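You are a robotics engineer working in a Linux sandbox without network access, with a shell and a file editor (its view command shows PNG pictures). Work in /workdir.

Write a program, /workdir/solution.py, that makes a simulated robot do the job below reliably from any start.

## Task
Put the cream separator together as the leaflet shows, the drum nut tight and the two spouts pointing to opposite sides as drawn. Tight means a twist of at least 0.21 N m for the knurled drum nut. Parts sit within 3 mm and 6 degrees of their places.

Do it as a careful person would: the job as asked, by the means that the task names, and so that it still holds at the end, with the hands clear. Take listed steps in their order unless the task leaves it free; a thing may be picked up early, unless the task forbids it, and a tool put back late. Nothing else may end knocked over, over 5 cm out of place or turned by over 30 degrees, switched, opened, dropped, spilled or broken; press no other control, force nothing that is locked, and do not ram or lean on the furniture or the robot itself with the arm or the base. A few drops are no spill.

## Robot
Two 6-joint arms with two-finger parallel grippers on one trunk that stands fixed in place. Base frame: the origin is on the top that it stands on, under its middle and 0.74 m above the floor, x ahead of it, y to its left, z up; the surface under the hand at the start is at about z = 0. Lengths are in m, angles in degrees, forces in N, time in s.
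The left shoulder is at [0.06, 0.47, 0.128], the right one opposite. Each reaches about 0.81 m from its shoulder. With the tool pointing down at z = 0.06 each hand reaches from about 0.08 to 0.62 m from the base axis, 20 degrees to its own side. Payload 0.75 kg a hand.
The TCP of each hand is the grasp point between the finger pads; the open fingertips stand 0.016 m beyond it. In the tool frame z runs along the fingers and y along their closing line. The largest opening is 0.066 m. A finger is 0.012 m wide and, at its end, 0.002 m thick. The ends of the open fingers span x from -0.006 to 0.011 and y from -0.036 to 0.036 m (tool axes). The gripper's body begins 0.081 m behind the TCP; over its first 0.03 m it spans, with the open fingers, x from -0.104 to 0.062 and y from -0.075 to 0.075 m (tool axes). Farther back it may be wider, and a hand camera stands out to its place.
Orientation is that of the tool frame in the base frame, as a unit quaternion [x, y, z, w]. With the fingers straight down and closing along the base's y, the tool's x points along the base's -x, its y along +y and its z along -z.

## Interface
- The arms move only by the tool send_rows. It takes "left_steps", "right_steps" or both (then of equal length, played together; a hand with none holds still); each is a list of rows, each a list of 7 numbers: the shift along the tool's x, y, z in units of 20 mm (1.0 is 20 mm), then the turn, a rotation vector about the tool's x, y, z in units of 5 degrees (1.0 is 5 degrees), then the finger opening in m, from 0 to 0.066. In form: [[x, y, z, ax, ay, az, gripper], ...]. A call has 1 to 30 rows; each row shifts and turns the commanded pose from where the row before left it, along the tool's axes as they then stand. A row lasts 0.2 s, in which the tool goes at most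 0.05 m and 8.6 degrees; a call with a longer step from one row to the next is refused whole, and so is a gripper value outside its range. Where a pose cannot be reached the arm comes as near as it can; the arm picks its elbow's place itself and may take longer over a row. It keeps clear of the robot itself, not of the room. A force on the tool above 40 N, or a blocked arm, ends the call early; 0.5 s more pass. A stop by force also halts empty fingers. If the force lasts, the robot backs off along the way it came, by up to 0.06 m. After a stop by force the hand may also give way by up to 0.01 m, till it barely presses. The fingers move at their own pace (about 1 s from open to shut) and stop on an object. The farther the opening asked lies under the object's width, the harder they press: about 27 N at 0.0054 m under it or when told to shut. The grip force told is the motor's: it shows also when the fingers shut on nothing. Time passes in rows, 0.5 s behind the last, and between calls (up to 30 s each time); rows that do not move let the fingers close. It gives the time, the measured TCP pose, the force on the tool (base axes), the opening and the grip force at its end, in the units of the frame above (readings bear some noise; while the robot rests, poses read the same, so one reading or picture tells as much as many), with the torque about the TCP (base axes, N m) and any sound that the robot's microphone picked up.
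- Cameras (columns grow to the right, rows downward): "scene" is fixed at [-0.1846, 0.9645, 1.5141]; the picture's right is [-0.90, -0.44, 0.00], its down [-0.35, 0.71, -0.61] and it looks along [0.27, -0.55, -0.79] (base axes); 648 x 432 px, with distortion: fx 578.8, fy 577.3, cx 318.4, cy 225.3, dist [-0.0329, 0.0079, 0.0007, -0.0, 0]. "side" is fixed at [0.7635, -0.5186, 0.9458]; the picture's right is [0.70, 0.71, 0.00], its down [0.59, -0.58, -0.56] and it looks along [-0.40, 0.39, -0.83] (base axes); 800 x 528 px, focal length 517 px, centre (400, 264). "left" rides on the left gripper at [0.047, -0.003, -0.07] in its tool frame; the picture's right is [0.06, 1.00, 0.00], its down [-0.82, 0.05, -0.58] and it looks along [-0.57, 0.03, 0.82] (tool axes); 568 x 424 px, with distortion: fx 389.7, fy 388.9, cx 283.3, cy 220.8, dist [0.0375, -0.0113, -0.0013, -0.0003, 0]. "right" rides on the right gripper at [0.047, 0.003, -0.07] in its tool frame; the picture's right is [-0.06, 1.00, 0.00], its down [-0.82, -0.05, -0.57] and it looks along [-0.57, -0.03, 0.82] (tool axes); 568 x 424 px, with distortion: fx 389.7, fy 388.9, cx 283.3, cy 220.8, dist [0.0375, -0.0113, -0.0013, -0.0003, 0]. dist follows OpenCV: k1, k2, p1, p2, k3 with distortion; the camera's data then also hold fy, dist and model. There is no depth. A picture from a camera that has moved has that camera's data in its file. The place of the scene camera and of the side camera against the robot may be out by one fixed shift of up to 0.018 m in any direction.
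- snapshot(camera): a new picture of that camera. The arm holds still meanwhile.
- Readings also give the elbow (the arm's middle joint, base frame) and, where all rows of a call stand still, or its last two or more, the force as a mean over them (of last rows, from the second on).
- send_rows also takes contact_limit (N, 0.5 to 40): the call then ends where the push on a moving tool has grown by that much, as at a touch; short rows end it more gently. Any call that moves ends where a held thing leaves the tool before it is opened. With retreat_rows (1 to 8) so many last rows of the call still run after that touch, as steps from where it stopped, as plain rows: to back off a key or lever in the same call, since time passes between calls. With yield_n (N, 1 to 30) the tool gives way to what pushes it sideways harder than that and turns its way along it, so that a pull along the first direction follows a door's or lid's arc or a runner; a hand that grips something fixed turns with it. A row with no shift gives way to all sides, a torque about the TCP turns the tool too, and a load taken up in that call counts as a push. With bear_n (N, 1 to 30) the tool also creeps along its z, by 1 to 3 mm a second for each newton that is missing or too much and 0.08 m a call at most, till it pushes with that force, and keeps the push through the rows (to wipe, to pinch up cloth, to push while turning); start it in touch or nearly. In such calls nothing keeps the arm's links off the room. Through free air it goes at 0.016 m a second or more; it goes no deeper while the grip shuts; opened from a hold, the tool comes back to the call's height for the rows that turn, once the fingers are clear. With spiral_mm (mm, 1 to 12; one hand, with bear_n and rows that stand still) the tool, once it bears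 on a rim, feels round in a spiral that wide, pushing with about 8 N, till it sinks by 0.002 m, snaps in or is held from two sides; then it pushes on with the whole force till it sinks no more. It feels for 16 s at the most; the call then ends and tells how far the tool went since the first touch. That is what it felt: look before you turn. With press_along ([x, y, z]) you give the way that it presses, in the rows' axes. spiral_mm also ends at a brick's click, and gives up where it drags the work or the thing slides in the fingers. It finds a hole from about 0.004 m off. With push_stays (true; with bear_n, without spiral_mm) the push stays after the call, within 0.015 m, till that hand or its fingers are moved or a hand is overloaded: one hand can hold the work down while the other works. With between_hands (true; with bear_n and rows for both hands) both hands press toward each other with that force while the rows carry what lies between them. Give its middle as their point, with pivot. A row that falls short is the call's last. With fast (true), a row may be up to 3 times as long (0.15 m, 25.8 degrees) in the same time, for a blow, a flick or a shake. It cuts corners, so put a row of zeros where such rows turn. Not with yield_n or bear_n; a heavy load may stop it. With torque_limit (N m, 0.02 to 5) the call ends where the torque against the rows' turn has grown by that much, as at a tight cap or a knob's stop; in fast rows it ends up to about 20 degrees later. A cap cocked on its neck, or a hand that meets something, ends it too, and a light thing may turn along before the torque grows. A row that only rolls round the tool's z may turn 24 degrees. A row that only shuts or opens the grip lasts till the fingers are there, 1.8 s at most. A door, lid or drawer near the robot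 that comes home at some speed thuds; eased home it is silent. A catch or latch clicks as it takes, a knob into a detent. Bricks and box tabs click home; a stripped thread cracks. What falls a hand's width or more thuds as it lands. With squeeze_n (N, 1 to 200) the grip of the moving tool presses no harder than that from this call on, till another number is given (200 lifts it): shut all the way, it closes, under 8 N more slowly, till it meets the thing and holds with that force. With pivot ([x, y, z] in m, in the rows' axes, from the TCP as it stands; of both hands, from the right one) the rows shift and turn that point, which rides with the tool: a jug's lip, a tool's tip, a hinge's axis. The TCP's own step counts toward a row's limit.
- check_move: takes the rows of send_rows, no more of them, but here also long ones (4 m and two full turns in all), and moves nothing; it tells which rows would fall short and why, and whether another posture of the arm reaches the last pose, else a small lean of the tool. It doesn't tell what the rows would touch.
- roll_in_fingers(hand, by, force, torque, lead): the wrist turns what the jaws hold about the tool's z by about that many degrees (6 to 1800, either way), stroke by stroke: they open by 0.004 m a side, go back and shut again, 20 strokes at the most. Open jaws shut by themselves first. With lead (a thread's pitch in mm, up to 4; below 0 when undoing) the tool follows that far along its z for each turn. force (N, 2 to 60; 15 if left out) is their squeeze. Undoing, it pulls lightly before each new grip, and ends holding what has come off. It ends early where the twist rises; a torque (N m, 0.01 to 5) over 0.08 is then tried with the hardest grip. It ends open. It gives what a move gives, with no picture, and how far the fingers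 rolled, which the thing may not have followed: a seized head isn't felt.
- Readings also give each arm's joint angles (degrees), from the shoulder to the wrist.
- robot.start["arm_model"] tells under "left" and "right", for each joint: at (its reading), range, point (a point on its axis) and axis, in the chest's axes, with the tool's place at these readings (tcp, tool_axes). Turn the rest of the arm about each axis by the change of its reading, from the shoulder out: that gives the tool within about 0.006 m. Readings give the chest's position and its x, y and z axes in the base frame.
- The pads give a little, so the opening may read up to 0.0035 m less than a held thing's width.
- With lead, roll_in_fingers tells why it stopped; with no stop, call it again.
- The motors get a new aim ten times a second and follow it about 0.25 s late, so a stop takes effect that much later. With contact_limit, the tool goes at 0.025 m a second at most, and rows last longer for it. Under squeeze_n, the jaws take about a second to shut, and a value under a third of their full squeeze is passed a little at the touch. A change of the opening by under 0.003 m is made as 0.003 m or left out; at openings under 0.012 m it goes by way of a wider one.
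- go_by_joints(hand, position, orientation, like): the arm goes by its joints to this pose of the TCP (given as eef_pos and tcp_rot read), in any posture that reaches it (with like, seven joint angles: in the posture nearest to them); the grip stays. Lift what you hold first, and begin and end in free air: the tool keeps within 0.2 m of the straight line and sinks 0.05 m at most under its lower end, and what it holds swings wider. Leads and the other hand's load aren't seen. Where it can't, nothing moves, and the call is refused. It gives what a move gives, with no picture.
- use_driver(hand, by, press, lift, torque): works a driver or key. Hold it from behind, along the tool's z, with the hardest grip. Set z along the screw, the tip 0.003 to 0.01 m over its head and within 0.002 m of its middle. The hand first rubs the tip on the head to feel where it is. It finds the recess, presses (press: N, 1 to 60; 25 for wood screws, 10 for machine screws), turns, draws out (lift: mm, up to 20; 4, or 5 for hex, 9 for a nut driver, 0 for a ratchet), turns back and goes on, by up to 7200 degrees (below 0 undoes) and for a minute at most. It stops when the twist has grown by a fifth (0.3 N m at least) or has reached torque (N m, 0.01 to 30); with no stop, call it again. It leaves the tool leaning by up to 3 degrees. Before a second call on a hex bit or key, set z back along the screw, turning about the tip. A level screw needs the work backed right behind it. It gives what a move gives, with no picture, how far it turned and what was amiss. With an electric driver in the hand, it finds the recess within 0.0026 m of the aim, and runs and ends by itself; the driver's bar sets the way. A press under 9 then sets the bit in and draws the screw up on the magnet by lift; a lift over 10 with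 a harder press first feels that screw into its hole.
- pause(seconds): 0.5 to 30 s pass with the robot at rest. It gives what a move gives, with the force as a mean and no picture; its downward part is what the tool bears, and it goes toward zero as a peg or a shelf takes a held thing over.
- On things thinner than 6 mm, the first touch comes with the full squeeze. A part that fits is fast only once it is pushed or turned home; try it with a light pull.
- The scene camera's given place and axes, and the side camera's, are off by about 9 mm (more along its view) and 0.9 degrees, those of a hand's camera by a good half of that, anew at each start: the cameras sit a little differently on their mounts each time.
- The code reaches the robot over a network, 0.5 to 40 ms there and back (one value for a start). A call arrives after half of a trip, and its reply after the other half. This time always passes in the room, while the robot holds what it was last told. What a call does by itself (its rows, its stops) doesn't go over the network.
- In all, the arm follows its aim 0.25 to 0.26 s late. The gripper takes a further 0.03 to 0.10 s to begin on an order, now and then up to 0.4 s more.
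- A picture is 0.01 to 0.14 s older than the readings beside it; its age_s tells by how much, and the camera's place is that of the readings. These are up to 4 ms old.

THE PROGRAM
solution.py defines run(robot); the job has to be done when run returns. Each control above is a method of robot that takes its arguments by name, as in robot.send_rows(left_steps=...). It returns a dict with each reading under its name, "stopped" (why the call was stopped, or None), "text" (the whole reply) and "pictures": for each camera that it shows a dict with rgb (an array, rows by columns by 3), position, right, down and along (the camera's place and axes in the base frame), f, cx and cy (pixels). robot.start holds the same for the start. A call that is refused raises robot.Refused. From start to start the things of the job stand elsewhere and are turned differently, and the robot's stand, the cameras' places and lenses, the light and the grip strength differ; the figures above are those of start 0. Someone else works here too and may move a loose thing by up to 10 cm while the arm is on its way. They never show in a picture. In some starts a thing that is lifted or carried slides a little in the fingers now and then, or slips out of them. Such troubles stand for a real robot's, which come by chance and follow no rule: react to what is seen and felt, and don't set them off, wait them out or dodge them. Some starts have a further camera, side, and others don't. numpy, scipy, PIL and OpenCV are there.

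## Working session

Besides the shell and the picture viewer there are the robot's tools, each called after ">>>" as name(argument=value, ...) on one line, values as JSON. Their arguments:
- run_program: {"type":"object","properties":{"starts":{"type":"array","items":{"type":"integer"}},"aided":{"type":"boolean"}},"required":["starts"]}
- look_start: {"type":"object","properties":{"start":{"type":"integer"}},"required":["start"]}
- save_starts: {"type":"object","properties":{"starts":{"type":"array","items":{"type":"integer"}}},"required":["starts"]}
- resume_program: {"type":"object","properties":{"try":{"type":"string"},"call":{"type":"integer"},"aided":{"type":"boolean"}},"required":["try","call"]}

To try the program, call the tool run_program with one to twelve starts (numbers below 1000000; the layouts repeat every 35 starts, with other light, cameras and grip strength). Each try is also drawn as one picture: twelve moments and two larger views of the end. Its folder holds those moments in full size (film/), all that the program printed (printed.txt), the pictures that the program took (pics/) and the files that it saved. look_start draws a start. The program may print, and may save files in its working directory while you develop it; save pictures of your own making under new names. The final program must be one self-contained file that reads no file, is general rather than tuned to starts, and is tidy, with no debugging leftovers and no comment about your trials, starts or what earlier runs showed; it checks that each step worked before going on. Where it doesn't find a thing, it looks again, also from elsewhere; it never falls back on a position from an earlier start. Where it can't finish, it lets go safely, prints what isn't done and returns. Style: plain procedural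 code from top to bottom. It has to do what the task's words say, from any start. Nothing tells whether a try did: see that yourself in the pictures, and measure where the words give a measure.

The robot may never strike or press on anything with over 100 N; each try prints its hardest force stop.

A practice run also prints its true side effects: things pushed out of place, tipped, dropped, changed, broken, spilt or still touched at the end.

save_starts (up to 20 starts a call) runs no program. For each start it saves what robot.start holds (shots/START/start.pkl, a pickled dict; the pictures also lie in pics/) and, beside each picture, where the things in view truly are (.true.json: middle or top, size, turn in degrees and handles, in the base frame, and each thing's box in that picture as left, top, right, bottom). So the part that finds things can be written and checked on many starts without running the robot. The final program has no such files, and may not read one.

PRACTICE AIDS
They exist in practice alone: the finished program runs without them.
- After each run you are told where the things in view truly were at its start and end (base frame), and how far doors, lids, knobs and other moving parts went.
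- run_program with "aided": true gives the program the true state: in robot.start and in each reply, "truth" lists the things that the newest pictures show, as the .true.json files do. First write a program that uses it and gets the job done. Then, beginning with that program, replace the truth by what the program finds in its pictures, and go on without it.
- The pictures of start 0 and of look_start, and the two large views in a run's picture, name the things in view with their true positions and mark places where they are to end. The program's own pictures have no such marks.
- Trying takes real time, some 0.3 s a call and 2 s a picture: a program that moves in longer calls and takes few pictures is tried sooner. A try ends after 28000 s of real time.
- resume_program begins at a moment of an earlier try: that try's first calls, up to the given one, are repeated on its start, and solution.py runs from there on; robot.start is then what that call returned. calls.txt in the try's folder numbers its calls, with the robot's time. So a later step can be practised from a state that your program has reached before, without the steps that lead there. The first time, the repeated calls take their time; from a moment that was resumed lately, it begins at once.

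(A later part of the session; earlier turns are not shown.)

```bash
cd /workdir; sed -n 1,390p src/70_handling.py
```

```text
# ---------------------------------------------------------------------------------------------
# Handling the parts

def part(name, mate, seat, entry, tips, width, opening, squeeze, wall=0.0, drop=0.0, yaw=None, stroke=0.0,
         feel=False):
    """A step of the leaflet. The part is centred on its mate and ends at the height seat; entry
    above that it begins to be guided, and drop above that it is let go. The fingertips take it
    at the height tips of the part: across its middle, or by its wall at this radius. It ends
    turned by yaw against the base, and the hand has to be able to turn it by stroke there.
    With feel, the grip and the mate are firm enough to feel for the way in."""
    return Record(**locals())


STEPS = [
    part("bottom", "base", 67, 13, tips=50, width=14, opening=40, squeeze=200, stroke=90 * DEG, feel=True),
    part("seal", "bottom", 88, 3.5, tips=2.5, width=3.7, opening=16, squeeze=8, wall=28.1, drop=4.8),
    part("distributor", "bottom", 91, 76, tips=44, width=20.2, opening=44, squeeze=20, feel=True),
    *[part("disc", "distributor", 95 + 3.5 * k, 37.5 - 3.5 * k, tips=-5.5, width=51, opening=64, squeeze=14,
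           drop=8.5 - 0.2 * k) for k in range(8)],
    part("top disc", "distributor", 123, 9, tips=17, width=27.6, opening=46, squeeze=20, feel=True),
    part("hood", "bottom", 92, 18, tips=56, width=36.2, opening=54, squeeze=25, feel=True),
    part("nut", "hood", 154.4, 12.6, tips=6, width=32, opening=48, squeeze=200, drop=8.6, stroke=100 * DEG),
    part("skim spout", "base", 65, 7, tips=57.5, width=7.6, opening=24, squeeze=200, wall=47.3, yaw=90 * DEG),
    part("cream spout", "skim spout", 125, 7, tips=43.5, width=7.6, opening=24, squeeze=200, wall=47.3,
         yaw=-90 * DEG),
    part("chamber", "cream spout", 171, 7, tips=22, width=4.2, opening=22, squeeze=200, wall=49),
    part("float", "chamber", 183, 8, tips=15, width=16, opening=34, squeeze=15),
    part("bowl", "chamber", 203, 7, tips=48, width=3.7, opening=24, squeeze=200, wall=84.1),
    part("tap", "bowl", 213, 18.5, tips=70, width=22, opening=44, squeeze=200),
]
RIM_GRIPS = {                          # for parts that cannot be taken from their top
    "top disc": dict(tips=-5.5, width=51, opening=64),
    "hood": dict(tips=-2, width=3.8, opening=22, wall=29.1),
    "float": dict(tips=-0.5, width=40, opening=56),
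}
HAND_TILTS = -46 * DEG, 62 * DEG       # beyond these the hand's body comes lower than the fingers
TIGHT = 0.21                           # N m
WRIST_FRICTION = 0.05                  # N m, which the twist's reading has on top
PITCH = 1.5
CLEAR = 14.0                           # how much higher the fingers leave a part than they come to it


def mate_of(w, step):
    return next(thing for thing in [w.base] + w.stack if thing.name == step.mate)


def seat_of(w, step, yaw, height=0.0):
    """The pose of a part at this height above its place."""
    return frame([*mate_of(w, step).pose[:2, 3], step.seat + height], turn(yaw * Z))


def hover_height(w, step):
    """How far above its place a part is clear of the machine."""
    reach = SHAPES[step.name].radius + 10
    top = max(thing.pose[2, 3] + z for thing in [w.base] + w.stack for r, z in thing.shape.profile if r < reach)
    return max(top - step.seat, step.entry) + 22


def grip_on(step, yaw, tilt, side):
    """The tool's pose in the frame of the part. Tilted fingers meet it a little behind their
    tips. On the seal the hand leans outward, to clear the drum's stem."""
    axes = turn(-5 * DEG * side * (step.name == "seal") * X) @ pointing(0, tilt)
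    tips = np.array([(6 if step.wall else 3) * np.sin(tilt), side * step.wall, step.tips])
    return frame(rotation=turn(yaw * Z)) @ frame(tips - axes @ TIPS, axes)


def rise_of(step, thing=None):
    """From how far away the fingers come straight to a part."""
    form, lean = SHAPES[step.name], 0.0 if thing is None else lean_of(thing.pose)
    return (form.height - step.tips if lean < 120 * DEG else max(step.tips, 5)) + 10 + 20 * np.sin(lean)


def shortfall(thing, grip):
    """By how much what a part lies on keeps the fingertips from going as low as they should."""
    ground = lowest(thing.shape, thing.pose)
    return max(ground - carry(thing.pose @ grip, TIPS)[2], 0) if ground < 10 else 0.0


def way_out(step, thing, grip):
    """The way by which the fingers come to a part: from above, but to a wall along that."""
    return -np.sign(grip[2, 2]) * thing.pose[:3, 2] if step.wall else Z


def strain(arm, poses):
    """A cost for how near these poses are to the arm's limits."""
    path = [joints_for(arm, pose) for pose in poses]
    if any(q is None or joint_room(arm, q) < 4 * DEG for q in path):
        return np.inf
    _, _, elbow, roll, bend, spin = np.array(path).T / DEG
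    return np.max(np.maximum(52 - elbow, 0) ** 2 / 100 + np.maximum(elbow - 150, 0) ** 2 / 25
                  + np.maximum(28 - bend, 0) ** 2 / 100 + (roll / 70) ** 2 + (spin / 120) ** 2)


def crowding(w, arm, poses, openings, *but):
    """A cost for how near the hand comes to things at these poses and openings."""
    cloud = np.vstack([hand_points(opening, False) for opening in openings])
    gap = room(w, arm, [joints_for(arm, pose) for pose in poses], cloud, *but).min()
    return (16 / gap) ** 2 if gap > 2 else np.inf


def taking(arm, step, thing, yaw, tilt, side):
    """A way to take a part. It costs more the more the hand leans, above all along its closing line,
    and if it is like one that has failed."""
    grip = grip_on(step, yaw, tilt, side)
    short = shortfall(thing, grip)
    pose = raised(thing.pose @ grip, short)
    poses = [pose, moved(pose, way_out(step, thing, grip) * max(rise_of(step, thing), 35))]
    cost = np.inf if pose[2, 2] > -0.2 else (strain(arm, poses) + ((np.pi - lean_of(pose)) / (34 * DEG)) ** 2
                                             + (tilt / (34 * DEG)) ** 2 + (pose[2, 1] / 0.1) ** 2)
    cost += 8 * sum(arm is other and np.abs(pose - old)[:3, :3].max() < 0.4 for other, old in thing.tried)
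    return Record(arm=arm, step=step, yaw=yaw, tilt=tilt, grip=grip, short=short, poses=poses, cost=cost, crowding=None)


def placing(w, arm, step, yaw, tilt, side):
    """A way to put a part in its place."""
    hover = max(hover_height(w, step), step.drop + rise_of(step) + CLEAR)
    poses = [seat_of(w, step, swing, height) @ grip_on(step, yaw, tilt, side)
             for swing in {-step.stroke / 2, 0, step.stroke / 2} for height in (step.drop, hover)]
    return Record(yaw=yaw, poses=poses, cost=strain(arm, poses), crowding=None)


def pick_crowding(w, thing, pick, aside):
    """A cost for how near the hand comes to things when it takes a part, that part included."""
    step, (pose, away) = pick.step, pick.poses
    fingers = carry(pose, hand_points(step.opening, False))
    closed = carry(pose, hand_points(step.width + 4))
    if (gaps_to(thing, np.vstack([fingers, fingers + 10 * unit((away - pose)[:3, 3])])).min() <= 1
            or (aside and gaps_to(thing, closed).min() == 0)):
        return np.inf
    return crowding(w, pick.arm, pick.poses, (step.opening, step.width), thing)


def cheapest_plan(w, thing, options):
    """A plan from the best of these pairs of a way to take a part and a way to place it, if any."""
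    best = (np.inf, None, None)
    for cost, pick, place in sorted([(pick.cost + place.cost + 0.5 * (pick.arm is not w.working), pick, place)
                                     for pick, place in options], key=lambda option: option[0]):
        if cost >= best[0]:
            break
        if pick.crowding is None:
            pick.crowding = pick_crowding(w, thing, pick, not place.poses)
        if place.crowding is None:
            place.crowding = crowding(w, pick.arm, place.poses, [pick.step.width + 9], thing)
        best = min(best, (cost + pick.crowding + place.crowding, pick, place), key=lambda option: option[0])
    cost, pick, place = best
    return pick and Record(step=pick.step, thing=thing, arm=pick.arm, tilt=pick.tilt, grip=pick.grip, cost=cost,
                           tries=0, aside=not place.poses, place_yaw=place.yaw, seat_yaw=place.yaw - pick.yaw)


def plan_step(w, step, thing):
    """The hand and the grip that suit both taking a part and putting it in its place."""
    options = []
    for arm in w.arms.values():
        yaws = bearing_of(arm, w.base.pose[:3, 3]) + span(70, 10) * DEG
        for tilt, side in grid(np.arange(0, 50, 7) * DEG, (-1, 1) if step.wall else [0]):
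            places = [placing(w, arm, step, yaw, tilt, side) for yaw in yaws]
            if step.yaw is None:
                picks = [taking(arm, step, thing, yaw, tilt, side)
                         for yaw in span(180, 90 if thing.turned else 15) * DEG]
                options += [(pick, place) for pick in picks for place in places]
            else:
                options += [(taking(arm, step, thing, place.yaw - step.yaw - yaw_of(w.base.pose), tilt, side), place)
                            for place in places]
    return cheapest_plan(w, thing, [(pick, place) for pick, place in options if pick.short < 2.5])


def plan_aside(w, thing):
    """The hand and the grip that suit taking a part to another spot, if possible so as to stand it up."""
    usual, options = next(step for step in STEPS if step.name == thing.name), []
    for changes in filter(None, (vars(usual), RIM_GRIPS.get(thing.name))):
        for tilt in span(175, 7) * DEG:
            step = Record(**{**vars(usual), **changes})
            step.tips += 5.5 * (1 - np.cos(tilt))
            left = abs(tilt - np.clip(tilt, *HAND_TILTS))
            anywhere = Record(yaw=0.0, poses=[], cost=left / (1.5 * DEG), crowding=0.0)
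            options += [(taking(arm, step, thing, yaw, tilt, side), anywhere) for arm in w.arms.values()
                        for yaw, side in grid(span(170, 10) * DEG, (-1, 1) if step.wall else [0])]
    return cheapest_plan(w, thing, options)


def read_yaw(w, thing, view=None):
    """Finds which way a spout points, with further pictures if this one does not show it."""
    if view and find_yaw(w, thing, [view]):
        return
    arm = take_turn(w, min(w.arms.values(), key=lambda arm: length(thing.pose[:3, 3] - SHOULDER[arm.hand])))
    for swing in np.array([0, 60, -60]) * DEG:
        view = study(w, look_closely(w, arm, thing, bearing_of(arm, thing.pose[:3, 3]) + swing, 0, back=90), thing)
        if find_yaw(w, thing, [view]):
            return
    raise Mishap(f"the channel of the {thing.name} is not seen")


def next_plan(w, step):
    """How to get on with a step: by fetching a part for it, or else by first standing that part, or
    one that is in its way, at another spot."""
    def laid_out():
        return [thing for thing in present(w) if thing.state in ("standing", "loose") and thing.name != "holder"]

    if step.name in missing(w):
        find_again(w, step.name, 3 if any(thing.name == step.name for thing in laid_out()) else 30)
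    parts = sorted([thing for thing in laid_out() if thing.name == step.name],
                   key=lambda thing: (thing.state != "loose", thing.misses, -min(thing.hits, 1.5), thing.pose[0, 3]))
    if not parts:
        raise Mishap(f"the {step.name} is not found")
    for thing in parts:
        if step.yaw is not None and not thing.turned:
            read_yaw(w, thing)
        plan = plan_step(w, step, thing) or (thing.state == "loose" and plan_aside(w, thing))
        if plan:
            return plan
    for thing in sorted(laid_out(), key=lambda thing: length((thing.pose - parts[0].pose)[:2, 3]))[1:4]:
        without = Record(**{**vars(w), "things": present(w, thing)})
        plan = plan_step(without, step, parts[0]) and plan_aside(w, thing)
        if plan:
            return plan
    plan = plan_aside(w, parts[0])
    if not plan:
        raise Mishap(f"the {step.name} is out of reach")
    return plan


def measure_anew(w, view, thing):
    """Studies a close view of a thing. Tells whether the thing is there."""
    sighting, form = sighting_of(study(w, view, thing), thing), thing.shape
    if thing.state == "loose":
        fit = locate(view, form, thing.pose, 5, present(w, thing))
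        if convincing(view, form, fit, 0.45):
            thing.pose = aligned(thing.pose, grounded(view, form, fit.pose))
        return convincing(view, form, fit, 0.45)
    if sighting and sighting.trust < 0.3:
        former, seen = make_thing(thing.name, thing.pose.copy(), "gone"), view.pose @ sighting.pose
        lies = thing.state == "standing" and (abs(seen[2, 3] - form.rest) > 5 or lean_of(seen) > 6 * DEG)
        for other in w.views if lies else w.views[:-1]:
            if sighting_of(other, thing):
                sighting_of(other, thing).thing = former
        calibrate(w, 3)
        if lies:
            thing.pose, thing.state = aligned(thing.pose, grounded(view, form, seen)), "loose"
    return sighting is not None


def grip_spread(arm, shift, spin):
    """The covariance of a hold that is unsure by a shift at the fingertips and a turn about them."""
    lever = np.eye(6)
    lever[:3, 3:] = np.cross(np.eye(3), arm.hold[:3, 3] - TIPS).T
    return lever @ spread(shift, spin) @ lever.T


def gripping(arm, step):
    """Whether the fingers have closed on something as wide as the part."""
    return max(step.width - 4.5, 0.45) < arm.width < step.width + 5


def check_grip(arm, step):
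    if not gripping(arm, step):
        raise Mishap(f"the {step.name} is not in the fingers")


def reach_for(w, arm, thing, grip):
    """Brings the open fingers down around a part. As they may touch something there, the arm
    does not keep what it learns about its trailing."""
    short, trail = shortfall(thing, grip), arm.trail.copy()
    pose = raised(thing.pose @ grip, short)
    try:
        glide(w, arm, pose, 5)
        if tool_pose(arm)[2, 3] < pose[2, 3] + 12:
            settle(w, arm, pose, TIPS, 1.0, 1.0 + short, 3)
        if tool_pose(arm)[2, 3] > pose[2, 3] + 7:
            raise Mishap(f"the fingers came down on the {thing.name}")
        if short > 2.5:
            press_down(w, arm, rows=5, bear_n=2)
    finally:
        arm.trail = trail


def pick_up(w, plan):
    """Fetches a part by this plan."""
    arm, step, thing, w.plan = take_turn(w, plan.arm), plan.step, plan.thing, plan
    thing.tried.append((arm, thing.pose @ plan.grip))
    if w.measured is not arm and not plan.aside:
        measure_anew(w, look_closely(w, arm, mate_of(w, step), plan.place_yaw, plan.tilt), mate_of(w, step))
        w.measured = arm
    (x, y, z), planned = -(thing.pose @ plan.grip)[:3, 0], thing.pose.copy()
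    view = look_closely(w, arm, thing, np.arctan2(y, x), max(np.arcsin(z), 0))
    if not measure_anew(w, view, thing):
        forget(w, thing)
        study(w, view)
        raise Mishap(f"the {step.name} is not where it was")
    if step.yaw is not None and lean_of(thing.pose) < 45 * DEG:
        find_yaw(w, thing, [view])
    if length(turn_between(planned, thing.pose)) > 8 * DEG:
        thing.tried.clear()
        raise Mishap(f"the {step.name} has been turned")
    arm.opening, start = step.opening, run_up(arm, thing.pose @ plan.grip, TIPS, shortfall(thing, plan.grip))
    travel(w, arm, moved(start, way_out(step, thing, plan.grip) * rise_of(step, thing)))
    if not measure_anew(w, snapshot(w, arm), thing):
        thing.misses += 1
        raise Mishap(f"the {step.name} is not where it was")
    reach_for(w, arm, thing, plan.grip)
    hold = invert(tool_pose(arm)) @ thing.pose
    set_fingers(w, arm, 0, step.squeeze)
    check_grip(arm, step)
    forget(w, thing)
    arm.held = make_thing(step.name, thing.pose.copy(), "held")
    arm.hold = moved(hold, Y * (invert(plan.grip) - hold)[1, 3])
    arm.unsure = grip_spread(arm, 0.6, np.array([3 if step.wall else 1, 1.5, 1]) * DEG)
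    w.things.append(arm.held)
    lift(w, arm, step, 28)


def over_machine(w, arm):
    return length((tool_pose(arm) @ arm.hold - w.base.pose)[:2, 3]) < 20


def lift(w, arm, step, height):
    """Lifts the held part straight up; over the machine, until it is clear of it."""
    if over_machine(w, arm):
        height = hover_height(w, step) - height_above(arm, step)
    rise(w, arm, tool_pose(arm), height)


def measure_hold(w, arm, step, view, known=False):
    """Refines how the part sits in the hand, from a view of either hand; unless that is about
    known, the part may have swung far. Tells whether it shows."""
    thing, tool = arm.held, tool_pose(arm)
    form, expected, others = thing.shape, tool @ arm.hold, present(w, arm.held)
    fit = locate(view, form, expected, 3, others)
    if not known and not convincing(view, form, fit, 0.85):
        sideways = span(8 if step.wall else 0, 4)
        swung = [tool @ turned_about(arm.hold, TIPS, swing) for swing in grid(sideways, span(28, 4), sideways) * DEG]
        fit = best_fit(view, form, fit, swung, sight_shifts(view, expected, 7, 7), others)
    if not convincing(view, form, fit, 0.45):
        return False
    thing.pose, sighting = fit.pose, make_sighting(view, thing, fit)
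    study(w, view, None if w.plan.aside else mate_of(w, step))
    camera, weight = invert(tool_pose(arm)) @ view.pose, sighting.weight
    if view.arm is not arm:
        weight = loosened(weight, sighting.pose[:3, 3], 0.3, 0.025)
        arm.unsure = arm.unsure + grip_spread(arm, 0.7, 0.0)
    seen, axes = camera @ sighting.pose, np.kron(np.eye(2), camera[:3, :3])
    weight = axes @ weight @ axes.T
    gap = np.r_[(seen - arm.hold)[:3, 3], np.cross(arm.hold[:3, 2], seen[:3, 2])]
    slid = grip_spread(arm, np.array([4, 0.4, 4]), np.array([10, 10, 10] if step.wall else [3, 10, 3]) * DEG)
    for unsure in (arm.unsure + grip_spread(arm, 0.2, 0.3 * DEG), arm.unsure + slid):
        gain = np.linalg.solve(np.eye(6) + weight @ unsure, weight)
        if gap @ gain @ gap < 20:
            break
    change = unsure @ gain @ gap
    arm.hold, arm.unsure = moved(arm.hold, change[:3], change[3:]), unsure - unsure @ gain @ unsure
    thing.pose = tool_pose(arm) @ arm.hold
    return True


def look_from_aside(w, arm, step):
    """Has the other hand look at the held part, and tells whether it shows. That also shows how
    the drum bottom's square hub is turned."""
    other, thing, hub, seen = other_arm(w, arm), arm.held, step.name == "bottom" and not w.plan.aside, False
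    thing.pose = tool_pose(arm) @ arm.hold
    try:
        for swing in np.array([0, 30, -30] if hub else [0]) * DEG:
            view = look_closely(w, other, thing, bearing_of(other, thing.pose[:3, 3]) + swing, 56 * DEG, 0.1,
                                0 if hub else 70)
            seen, before = measure_hold(w, arm, step, view), yaw_of(thing.pose)
            if seen and hub and find_yaw(w, thing, [view]):
                arm.hold = invert(tool_pose(arm)) @ thing.pose
                square = yaw_of(w.base.pose)
                turned = w.plan.seat_yaw + yaw_of(thing.pose) - before
                w.plan.seat_yaw = square + np.round((turned - square) / (90 * DEG)) * 90 * DEG
                break
    except Mishap:
        pass
    park(w, other)
    return seen


def holding_at(w, arm, step, height):
    """The tool's pose that has the held part upright at this height above its place."""
    return seat_of(w, step, w.plan.seat_yaw, height) @ invert(arm.hold)


def height_above(arm, step):
    """How far the held part is above its place."""
    return carry(tool_pose(arm), arm.hold[:3, 3])[2] - step.seat


def count_as_fallen(w, arm, step):
    """The seal hangs aslant in the fingers and is carried so. Takes for its hold the level pose
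    that it will fall into about its lowest point."""
```

```bash
cd /workdir; sed -n 391,770p src/70_handling.py
```

```text
    lowest = carry(arm.hold, step.wall * unit(local(arm.hold, TIPS) * [1, 1, 0]))
    arm.hold = turned_about(arm.hold, lowest, np.cross(arm.hold[:3, 2], w.plan.grip[2, :3]))


def hold_at(w, arm, step, pose):
    """Brings the held part to a pose in free air and measures how it sits in the hand. The hand's
    own camera sees little of a large part, so the other hand looks at that first. Tells whether
    the part shows."""
    known = False
    for attempt in range(3):
        travel(w, arm, pose @ invert(arm.hold))
        check_grip(arm, step)
        if attempt == 0 and arm.held.shape.radius > 45:
            known = look_from_aside(w, arm, step)
        if not (measure_hold(w, arm, step, snapshot(w, arm), known) or known or look_from_aside(w, arm, step)):
            return False
        if step.name == "seal":
            count_as_fallen(w, arm, step)
        if step.name == "seal" or lean_of(invert(pose) @ arm.held.pose) < 2 * DEG:
            break
    return True


def bring(w, arm, step):
    """Brings the held part to just above where it begins to be guided."""
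    hover = hover_height(w, step)
    if not hold_at(w, arm, step, seat_of(w, step, w.plan.seat_yaw, hover)):
        raise Mishap(f"the {step.name} is not seen in the hand")
    if step.name == "bottom" or (w.plan.tries > 1 and step.name != "seal"):
        look_from_aside(w, arm, step)
    over, entry = holding_at(w, arm, step, hover - 10), holding_at(w, arm, step, step.entry + 3)
    settle(w, arm, over, arm.hold[:3, 3], 2.0, 5.0, 4)
    start = run_up(arm, entry, arm.hold[:3, 3], 9)
    drive(w, arm, straight_path(arm, tool_pose(arm), start, 10) + straight_path(arm, start, entry, 3.5))
    settle(w, arm, entry, arm.hold[:3, 3], 0.5, 2.0)


def lower(w, arm, start, way):
    """Lowers the arm's aim by so much from this pose."""
    drive(w, arm, straight_path(arm, start, raised(start, -way), 3.5 + way / 12), False)


def press_down(w, arm, rows, **options):
    """Lets the hand sink until it bears lightly on what is under it."""
    send_poses(w, arm, [arm.command] * rows, press_along=(-tool_pose(arm)[2, :3]).tolist(), **options)


def put_in(w, arm, step):
    """Lowers the part in short stages, so that it does not press hard where it catches, and feels
    for the way in where it does. Tells whether it gets down."""
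    end, aim = step.drop or -1.5, holding_at(w, arm, step, step.entry + 3)
    presses = [dict(rows=5, bear_n=2)] + [dict(rows=2, bear_n=5, spiral_mm=3)] * step.feel
    for stop in [stop for stop in (*(step.entry - np.array([4.5, 11, 17.5])), 6) if stop > end + 2.5] + [end]:
        way, enough = height_above(arm, step) - stop, max(stop, 0) + (3.5 if stop == step.drop else 2.3)
        if way > 1.5:
            lower(w, arm, aim, way)
            aim = raised(aim, -way)
        for options in presses:
            check_grip(arm, step)
            if height_above(arm, step) > enough:
                press_down(w, arm, **options)
                aim = frame(tool_pose(arm)[:3, 3], aim[:3, :3])
        if height_above(arm, step) > enough:
            return False
    if step.name in ("bottom", "tap"):
        measure_hold(w, arm, step, snapshot(w, arm))
    return height_above(arm, step) < max(step.drop, 0) + 4


def swing(w, arm, step, grip, height, start, end):
    """Turns the hand about the machine's axis from one angle to another, the way that the thread
    leads from this height."""
    angles = start + (end - start) * eased(int(abs(end - start) / (7.8 * DEG) + 2.2))
    path = [joints_for(arm, seat_of(w, step, w.plan.seat_yaw + angle,
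                                    height + PITCH * (angle - start) / (360 * DEG)) @ grip) for angle in angles]
    if any(q is None for q in path):
        raise Mishap("a turn is out of reach")
    drive(w, arm, path, arm.opening > 0)


def turn_nut(w, arm, step, height, stages):
    """One stroke on the nut, in so many stages. Gives the highest twist that is felt after one."""
    angles, twist = np.linspace(step.stroke / 2, -step.stroke / 2, stages + 1), 0.0
    set_fingers(w, arm, 0, step.squeeze)
    for start, end in zip(angles, angles[1:]):
        swing(w, arm, step, w.plan.grip, height + PITCH * (start - angles[0]) / (360 * DEG), start, end)
        twist = max(twist, (-arm.twist - WRIST_FRICTION) / np.cos(w.plan.tilt))
        if twist > 1.4 * TIGHT:
            break
    set_fingers(w, arm, step.opening)
    renew_aim(w, arm)
    swing(w, arm, step, w.plan.grip, height - 0.5, end, angles[0])
    return twist


def screw_down(w, arm, step, nut):
    """Turns the nut on, stroke by stroke, until it sits on the hood and is tight. The fingers
    slip over its knurl before they can harm the thread."""
    def around(height):
        return seat_of(w, step, w.plan.seat_yaw + step.stroke / 2, height) @ w.plan.grip

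    heights, twists, arm.opening = [nut.pose[2, 3] - step.seat], [0.0], step.opening
    travel(w, arm, around(heights[0] + rise_of(step)))
    glide(w, arm, around(heights[0]), 5)
    while max(twists) < 1.4 * TIGHT and sum(twist > 1.05 * TIGHT for twist in twists) < 3:
        settle(w, arm, around(heights[-1]), TIPS, 1.8, 1.5, 3)
        heights.append(measure_height(w, arm, step, nut, heights[-1]))
        if len(heights) > 9 and heights[-1] > heights[-9] - 1:
            w.placed = None if heights[-1] > step.drop else nut
            raise Mishap("the nut does not get tight")
        stuck = len(heights) > 5 and heights[-1] > heights[-5] - 0.6
        twists.append(turn_nut(w, arm, step, heights[-1], 14 if heights[-1] < 0.9 or stuck else 1))
    height = measure_height(w, arm, step, nut, heights[-1])
    glide(w, arm, around(height + rise_of(step) + CLEAR), 7)
    if height > 2.5:
        raise Mishap("the nut is tight before it is down")
    nut.pose, nut.state = seat_of(w, step, 0, height), "seated"


def measure_height(w, arm, step, thing, height):
    """How far the part between the open fingers is above its place."""
    view, thing.pose = snapshot(w, arm), seat_of(w, step, w.plan.seat_yaw, height)
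    study(w, view)
    fit = locate(view, thing.shape, thing.pose, 3)
    if not convincing(view, thing.shape, fit, 0.45):
        if height > step.drop:
            forget(w, thing)
            w.placed = None
        raise Mishap(f"the {step.name} is not seen")
    thing.pose = aligned(thing.pose, fit.pose)
    return fit.pose[2, 3] - step.seat


def let_go(w, arm, step):
    """Opens the fingers and lifts them off the part."""
    thing, pose = arm.held, tool_pose(arm)
    thing.pose, thing.state, arm.held = pose @ arm.hold, "loose", None
    set_fingers(w, arm, min(step.width + (9 if step.wall else 14), WIDE))
    rise(w, arm, pose, rise_of(step) + CLEAR, True)
    return thing


def free_gaps(w, places):
    """How far these places on the table are from all that stands or lies there, the rack included."""
    free = np.ones(((TABLE[1] - TABLE[0]) / 4).astype(int)[::-1], np.uint8)
    for thing in present(w, w.working.held) + w.fixtures:
        hull = cv2.convexHull(((carry(thing.pose, shape_points(thing.shape))[:, :2] - TABLE[0]) / 4).astype(np.int32))
        on_rack = thing.name == "peg" or ("disc" in thing.name and thing.state == "standing")
        cv2.polylines(cv2.fillConvexPoly(free, hull, 0), [hull], True, 0, 20 if on_rack or thing.name == "seal" else 1)
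    columns, rows = np.clip((places[..., :2] - TABLE[0]) / 4, 0, np.array(free.shape[::-1]) - 1).astype(int).T
    return 4 * cv2.distanceTransform(free, cv2.DIST_L2, 5)[rows, columns].T


def free_spots(w, thing, stances):
    """The best poses in which to leave a part in one of these stances, each with its cost: on the
    table or, for a disc, on a bare peg."""
    spots = CELLS[(CELLS[:, 0] < w.leaflet.pose[0, 3] - 60) & (length(CELLS - MIDDLE) < 360)] * [1, 1, 0]
    points, yaws, found = shape_points(thing.shape), span(170, 20) * DEG, []
    points = np.vstack([points[::len(points) // 60 + 1], points[:8]])
    for awkward, stance in stances:
        poses = [frame(rotation=turn(yaw * Z)) @ stance for yaw in yaws]
        gaps = free_gaps(w, np.array([carry(pose, points) + spots[:, None] for pose in poses])).min(2)
        for pose, gap in zip(poses, gaps):
            costs = awkward + (40 / np.maximum(gap, 1)) ** 2 + (length(spots - MIDDLE) / 150) ** 2
            found += [(costs[index], moved(pose, spots[index])) for index in np.argsort(costs)[:20] if gap[index] > 8]
    for peg in w.fixtures if "disc" in thing.name else []:
        if peg.name == "peg" and not any(overlap(peg, other) for other in present(w, thing)):
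            found += [(0.0, moved(peg.pose, Z * thing.shape.rest, yaw * Z)) for yaw in yaws]
    return found


def release_stances(arm):
    """How the held part can be let go over the table, each with a cost: upright, leaning so little
    that it rights itself, or at least less than before. The hand stays clear of the table."""
    form, found = arm.held.shape, []
    tipping = 0.92 * np.arctan2(form.profile[0, 0], 0.45 * form.height)
    for lean in span(176, 4) * DEG:
        stance = frame(rotation=turn(lean * unit(arm.hold[1, :3] * [1, 1, 0])))
        stance = raised(stance, -lowest(form, stance))
        tool = stance @ invert(arm.hold)
        fall = max(7 - carry(tool, hand_points(arm.width + 14, False))[:, 2].min(), -carry(tool, TIPS)[2], 0)
        cost = 0 if lean == 0 else 12 + 25 * abs(lean) / tipping if abs(lean) < tipping else 130 + 45 * abs(lean)
        if tool[2, 2] < -0.25 and fall < 25:
            found.append((cost + fall ** 2 / 6, raised(stance, fall)))
    return sorted(found, key=lambda entry: entry[0])[:10]


def put_down(w, arm):
    """Sets the held part down at a free spot, a spout turned the way that it is to point. Unless
    it is left upright, it has to be found anew."""
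    step, ways = w.plan.step, []
    for cost, spot in free_spots(w, arm.held, release_stances(arm)):
        askew = 0.0 if step.yaw is None else min(abs(wrap(yaw_of(spot) - step.yaw)) / (20 * DEG), 4)
        pose = spot @ invert(arm.hold)
        ways.append((arm, cost + askew ** 2, [raised(pose, rise_of(step) + CLEAR), pose, pose]))
    spot = easiest(w, ways, step.width + 14)[1][-1] @ arm.hold
    stands = hold_at(w, arm, step, raised(spot, 35)) and lean_of(spot) < DEG and spot[2, 3] < arm.held.shape.rest + 7
    glide(w, arm, raised(spot @ invert(arm.hold), 3), 5)
    if stands:
        press_down(w, arm, rows=5, bear_n=2)
    thing = let_go(w, arm, step)
    thing.pose, thing.turned = spot, step.yaw is not None
    if not stands:
        forget(w, thing)


def look_at_seat(w, arm, step, thing, swing=0.0):
    """Measures a part that was let go on the machine. Gives a sighting if it is seen there."""
    form, others = thing.shape, present(w, thing)
    seat = thing.pose = seat_of(w, step, w.plan.seat_yaw)
    view = look_closely(w, arm, thing, w.plan.place_yaw + swing, min(w.plan.tilt, 20 * DEG))
    study(w, view, mate_of(w, step))
    fit, w.measured = locate(view, form, seat, 3, others), arm
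    if not convincing(view, form, fit, 0.6):
        poses = [moved(seat, height * Z, (x * DEG, y * DEG, 0))
                 for x, y, height in grid(span(24, 6), span(24, 6), np.arange(0, step.entry + 8, 10))]
        fit = best_fit(view, form, fit, poses, sight_shifts(view, seat, 8, 6), others)
    if not convincing(view, form, fit, 0.45) or (step.name == "disc" and fit.pose[2, 3] < step.seat - 2.3):
        return None
    thing.pose = aligned(seat, fit.pose)
    return make_sighting(view, thing, fit)


def astray(w, step, thing):
    """By what angle a spout points beside where the leaflet wants it."""
    return wrap(yaw_of(thing.pose) - yaw_of(w.base.pose) - step.yaw)


def in_place(w, step, thing):
    """Whether a part is on its seat."""
    miss = (thing.pose - seat_of(w, step, 0))[:3, 3]
    if step.name == "seal":
        return length(miss[:2]) < 1.1 and lean_of(thing.pose) < 2.5 * DEG
    return length(miss[:2]) < 3 and abs(miss[2]) < 2.5 and lean_of(thing.pose) < 4 * DEG


def easiest(w, ways, opening, *but):
    """Of these ways, each an arm, a cost and the poses that it passes, the arm and poses that suit
    best. The last pose is the one that touches a part."""
    best = (np.inf, None, None)
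    for arm, cost, poses in sorted(ways, key=lambda way: way[1]):
        if cost < best[0]:
            cost += strain(arm, poses)
        if cost < best[0]:
            best = min(best, (cost + crowding(w, arm, poses[:-1], [opening], *but), arm, poses), key=lambda way: way[0])
    if best[1] is None:
        raise Mishap("a part cannot be put right")
    return take_turn(w, best[1]), best[2]


def push_to_middle(w, step, thing):
    """Pushes the seal off the step that it rides on, with the slanted back of a finger."""
    x, y = (thing.pose - seat_of(w, step, 0))[:2, 3]
    outside, ways = 39 + np.hypot(x, y), []
    for tilt, side, askew in grid((35 * DEG, 42 * DEG, 49 * DEG), (-1, 1), span(30, 15) * DEG):
        axes, yaw = pointing(0, tilt), np.arctan2(y, x) - side * 90 * DEG + askew
        poses = [seat_of(w, step, yaw) @ frame([0, side * radius, height] - axes @ (12.4, -side * 9.3, -2), axes)
                 for radius, height in ((outside, 24), (outside, 4), (27.5, 4))]
        ways += [(arm, (askew / (12 * DEG)) ** 2, poses) for arm in w.arms.values()]
    arm, (over, beside, inside) = easiest(w, ways, 0, thing)
    set_fingers(w, arm, 0, 10)
    travel(w, arm, over)
    glide(w, arm, beside, 6)
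    glide(w, arm, inside, 3, False)
    glide(w, arm, beside, 6, False)
    glide(w, arm, over, 6)
    park(w, arm)


def point_spout(w, step, thing):
    """Looks along a spout's channel and, while it points astray, leads it round between the fingers."""
    for _ in range(6):
        before, ways = thing.pose.copy(), []
        for tilt, askew in grid(np.arange(35, 66, 10) * DEG, span(20, 20) * DEG):
            axes = pointing(np.pi + askew, tilt)
            poses = [before @ frame([97, 0, thing.shape.box[0, 2] + 2] - axes @ (TIPS + back * Z), axes)
                     for back in (110, 45, 0, 0)]
            ways += [(arm, (askew / (12 * DEG)) ** 2, poses) for arm in w.arms.values()]
        arm, (far, near, astride, _) = easiest(w, ways, WIDE, thing)
        arm.opening = WIDE
        travel(w, arm, far)
        read_yaw(w, thing, study(w, snapshot(w, arm)))
        if abs(astray(w, step, thing)) < 2.5 * DEG:
            return
        found, spin = wrap(yaw_of(thing.pose) - yaw_of(before)), -np.clip(astray(w, step, thing), -15 * DEG, 15 * DEG)
        if abs(found) < 15 * DEG and arm is w.working:
            travel(w, arm, turned_about(near, before[:3, 3], found * Z))
            glide(w, arm, turned_about(astride, before[:3, 3], found * Z), 6)
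            set_fingers(w, arm, 21 if abs(astride[:3, 1] @ before[:3, 0]) < 0.1 else 27, 10)
            glide(w, arm, turned_about(astride, before[:3, 3], (found + spin) * Z), 2, False)
            set_fingers(w, arm, WIDE)
            glide(w, arm, turned_about(near, before[:3, 3], (found + spin) * Z), 8)
            thing.pose = moved(thing.pose, spin=spin * Z)
    raise Mishap(f"the {step.name} points astray")


def check_seat(w, step, thing):
    """Looks at a part that was let go, from another side too if it seems out of its place."""
    for swing in np.array([0, 0, 0, 0, 0] if step.name == "seal" else [0, 40]) * DEG:
        sighting = look_at_seat(w, w.working, step, thing, swing)
        view = w.views[-1]
        if sighting and step.yaw is not None:
            read_yaw(w, thing, view)
        if sighting and in_place(w, step, thing):
            thing.pose, thing.state = frame(thing.pose[:3, 3], turn(yaw_of(thing.pose) * Z)), "seated"
            view.sightings.append(sighting)
            calibrate(w)
            if step.yaw is not None and abs(astray(w, step, thing)) > 3.5 * DEG:
                point_spout(w, step, thing)
            return
        if sighting and step.name == "seal":
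            push_to_middle(w, step, thing)
    thing.turned, w.placed = step.yaw is not None, None
    if not sighting:
        forget(w, thing)
    raise Mishap(f"the {step.name} does not sit in its place")


def back_off(w):
    """After a mishap, lifts the working hand clear, with its part if it still has one. A part that
    has slipped out over the machine is looked for in its place first."""
    arm, step = w.working, w.plan.step
    if arm.held and not gripping(arm, step):
        arm.held.pose = tool_pose(arm) @ arm.hold
        if over_machine(w, arm) and not w.plan.aside:
            w.placed = arm.held
        else:
            forget(w, arm.held)
            arm.held = None
    if arm.held and arm.held is w.placed:
        let_go(w, arm, step)
    elif arm.held:
        lift(w, arm, step, 10)
    elif arm.opening < WIDE:
        set_fingers(w, arm, max(arm.opening, step.opening))
        rise(w, arm, tool_pose(arm), rise_of(step))


def fetch(w, step):
    """Gets a part for this step into a hand. One that has not gone in at four tries is taken anew."""
    for _ in range(4):
        if not w.working.held:
            pick_up(w, next_plan(w, step))
        if not w.plan.aside and w.plan.tries < 4:
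            return w.working
        put_down(w, w.working)
    raise Mishap(f"the {step.name} cannot be taken the right way")


def set_in(w, step):
    """Fetches a part and lets it go in its place, the nut at the start of its thread."""
    arm = fetch(w, step)
    w.plan.tries += 1
    bring(w, arm, step)
    if not put_in(w, arm, step):
        raise Mishap(f"the {step.name} does not go in")
    w.placed = arm.held
    if step.name == "nut":
        swing(w, arm, step, invert(arm.hold), height_above(arm, step) - 0.5, 0, -step.stroke / 2)
    let_go(w, arm, step)


def do_step(w, step):
    """Puts a part in its place and checks that it sits there."""
    if not w.placed:
        set_in(w, step)
    if step.name == "nut":
        screw_down(w, w.working, step, w.placed)
    else:
        check_seat(w, step, w.placed)
    w.stack.append(w.placed)
    w.placed = None
    forget_pictures(w)
```

```bash
cd /workdir; ls; ls -d runs/* 2>/dev/null | tail -30; cat dev/nt.sh; cat dev/build.sh; cat dev/logs.py; cat dev/t13.py
```

```text
__pycache__
dev
pics
runs
shots
solution.py
src
start0
runs/023_start49
runs/023_start50
runs/023_start51
runs/023_start52
runs/023_start63
runs/023_start71
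runs/024_start53
runs/024_start54
runs/024_start55
runs/024_start56
runs/024_start57
runs/024_start58
runs/024_start59
runs/024_start60
runs/024_start61
runs/024_start62
runs/024_start64
runs/024_start65
runs/025_start72
runs/025_start73
runs/025_start74
runs/025_start75
runs/025_start76
runs/025_start77
runs/025_start78
runs/025_start79
runs/025_start80
runs/025_start81
runs/025_start82
runs/025_start83
#!/bin/bash
# usage: nt.sh run [from-call] [to-call]
awk -v a=${2:-0} -v b=${3:-99999} '$1>=a && $1<=b' /workdir/runs/$1/notes.txt | grep -E 'PLAN|SEAT|held|state|MISHAP|reply|pushed|PUT|NUT|POINTED|slow|FALLEN|yaw|SOUND|REFUSED|Error' | grep -v SURVEY | sed -E 's/\{.rows.: [0-9], //; s/ cpu .*//; s/ +/ /g; s/\[ /[/g; s/ \]/]/g; s/([0-9]\.[0-9])[0-9] /\1 /g; s/([0-9]\.[0-9])[0-9]\]/\1]/g; /swing/!s/ M \[.*//' | cut -c1-${W:-170}
#!/bin/bash
# usage: dev/build.sh "dict(stop='done1', resume='...')" [extra.py]
cd /workdir; (cat src/[1-8]*.py; sed -z 's/for step in STEPS:\n            persist(w, do_step/for step in STEPS[len(w.stack):]:\n            persist(w, do_step/; s/for step in STEPS:\n            if step.yaw/for step in STEPS[:]:\n            if step.yaw/' src/90_main.py; echo; echo "_CFG = ${1:-dict()}"; cat $2 dev/harness.py) > solution.py; python -m py_compile solution.py
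import sys; sys.path.insert(0,'/workdir'); sys.path.insert(0,'/workdir/dev')
import glob,pickle
exec(''.join(open(f).read() for f in sorted(glob.glob('/workdir/src/*.py'))))
np.set_printoptions(precision=2,suppress=True,linewidth=220)
def trace(f):
    L=pickle.load(open(f+'/log.pkl','rb')); cmd={}; out=[]
    for l in L:
        a=l['args']
        if l['r'] is None: continue
        if l['name']=='go_by_joints':
            h=a['hand']; cmd[h]=frame(np.array(a['position'])*1000,Rotation.from_quat(a['orientation']).as_matrix()); out.append(dict(n=l['n'],h=h,aims=[unchain(h,cmd[h])],q=read_joints(l['r'],h),r=l['r'],args=a))
        if l['name']=='send_rows':
            for h in HANDS:
                if h+'_steps' in a:
                    aims=[]
                    for r in a[h+'_steps']:
                        cmd[h]=cmd.get(h,read_pose(L[0]['r'],h))@frame(np.array(r[:3])*20,turn(np.array(r[3:6])*5*DEG)); aims.append(unchain(h,cmd[h]))
                    out.append(dict(n=l['n'],h=h,aims=aims,q=read_joints(l['r'],h),r=l['r'],args=a))
    return out
import json,os,time
from mont import mont
def picture(f):
    j=json.load(open(f[:-4]+'.json')); j['rgb']=cv2.imread(f)[:,:,::-1].copy(); return j
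def draw(view,fits=(),scale=1,mask=True):
    im=cv2.resize(view.rgb[:,:,::-1],None,fx=scale,fy=scale,interpolation=cv2.INTER_CUBIC)
    if mask:
        cs,_=cv2.findContours(view.covered,cv2.RETR_LIST,cv2.CHAIN_APPROX_NONE); cv2.polylines(im,[(c*scale).astype(np.int32) for c in cs],True,(255,0,255))
    for f in fits:
        px,label=f[0],f[1]; col=f[2] if len(f)>2 else (0,255,0)
        for p in px:
            u=((p+.5)*scale).astype(int)
            if 0<=u[0]<im.shape[1] and 0<=u[1]<im.shape[0]: im[u[1],u[0]]=col
        if len(px) and label: u=tuple((px.mean(0)*scale).astype(int).tolist()); cv2.putText(im,label,(u[0]-30,u[1]),0,.45,(0,0,0),3); cv2.putText(im,label,(u[0]-30,u[1]),0,.45,(0,255,255),1)
    return im
def load(f):
    n,w=pickle.load(open(f,'rb'))
    for t in w.things + w.fixtures: t.shape = SHAPES[t.name]; vars(t).setdefault('tried', [])
    vars(w).setdefault('last_seen', {}); vars(w).setdefault('leaflet', [t for t in w.fixtures if t.name == 'leaflet'][0])
    return w
def revive(v,*runs):
    f=[f for f in (f'/workdir/runs/{run}/vw/{v.n:04d}.png' for run in runs) if os.path.exists(f)][0]
    v.rgb=cv2.imread(f)[:,:,::-1].copy(); v.light=v.directions=v.colours=None
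    v.covered=finger_cover(v,Record(mount=v.arm.mount,width=getattr(v,'width',66))); return v
def zoom(view,items,scale=3,box=None):
    im=cv2.resize(view.rgb[:,:,::-1],None,fx=scale,fy=scale,interpolation=cv2.INTER_CUBIC)
    im=(255*(im/255.)**0.7).astype(np.uint8)
    for px,col in items:
        for p in px: cv2.circle(im,tuple((((p+.5)*scale-.5)*16).round().astype(int).tolist()),20,col,-1,cv2.LINE_AA,4)
    if box is None:
        a=np.vstack([px for px,_ in items]); box=np.r_[np.maximum(a.min(0)-25,0),a.max(0)+25]
    b=(np.array(box)*scale).astype(int); return im[b[1]:b[3],b[0]:b[2]]
"""usage: t13.py run view name x y : why fallen_fits does or does not find a part near x, y"""
import sys; sys.path.insert(0,'/workdir/dev')
from logs import *
def world(run,n):
    f=[f for f in sorted(glob.glob(f'/workdir/runs/{run}/ck/*.pkl')) if int(os.path.basename(f)[:4])>=n][0]
    w=load(f); v=[v for v in w.views if getattr(v,'n',0)==n][0]; revive(v,run)
    f0=[f for f in sorted(glob.glob(f'/workdir/runs/{run}/ck/*.pkl')) if int(os.path.basename(f)[:4])<n][-1]
    w.things=load(f0).things; return w,v
if __name__=='__main__':
  ims=[]
  for spec in sys.argv[1:]:
    run,n,name,x,y=spec.split(','); w,view=world('023_start'+run,int(n)); at=np.array([float(x),float(y)])
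    form,stances=SHAPES[name],[]; size,free=np.hypot(form.radius,form.height/2),unexplained(view,form.colour)
    for lean in np.arange(0,181,10)*DEG:
        for way in np.linspace(0,2*np.pi,int(36*np.sin(lean))+1,endpoint=False):
            pose=frame(rotation=turn(lean*np.array([np.cos(way),np.sin(way),0]))); stances.append(raised(pose,3-lowest(form,pose)))
    small=shrunk(view,free,min(0.07*view.pose[2,3]/size,1)); C=candidates(small,form,small.covered==0,stances)
    print(spec,len(C),'scale',small.size); F=[]
    for i,pose in enumerate(apart(form,C,24,8)):
        middle=carry(pose,Z*form.height/2)
        if length(middle[:2]-at)>50: continue
        leans=[turned_about(pose,middle,pose[:3,:3]@lean) for lean in grid(*[span(6,3)*DEG]*2,[0])]
        fit=best_fit(view,form,None,leans,sight_shifts(view,pose,0.12*size+2,20),present(w)); fit=fit and locate(view,form,fit.pose,4,present(w))
        if fit: print(' ',i,middle.round(),pose[:3,2],'->',fit.pose[:3,3].round(),fit.pose[:3,2],f'q{fit.quality:.2f} sh{fit.share:.2f} col{colour_share(view,form,fit):.2f} low{lowest(form,fit.pose):.0f} n{len(fit.pixels)}'); F.append(fit)
    im=draw(view,[(f.pixels,'') for f in sorted(F,key=lambda f:-merit(f))[:1]],2); im[cv2.resize(free.astype(np.uint8),None,fx=2,fy=2)==0]//=2
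    c=(project(view,np.r_[at,20][None])[0]*2).astype(int); c=np.clip(c,200,np.array(im.shape[1::-1])-200); ims.append(im[c[1]-200:c[1]+200,c[0]-200:c[0]+200])
  cv2.imwrite('/workdir/dev/v/a.png',np.hstack(ims))
```

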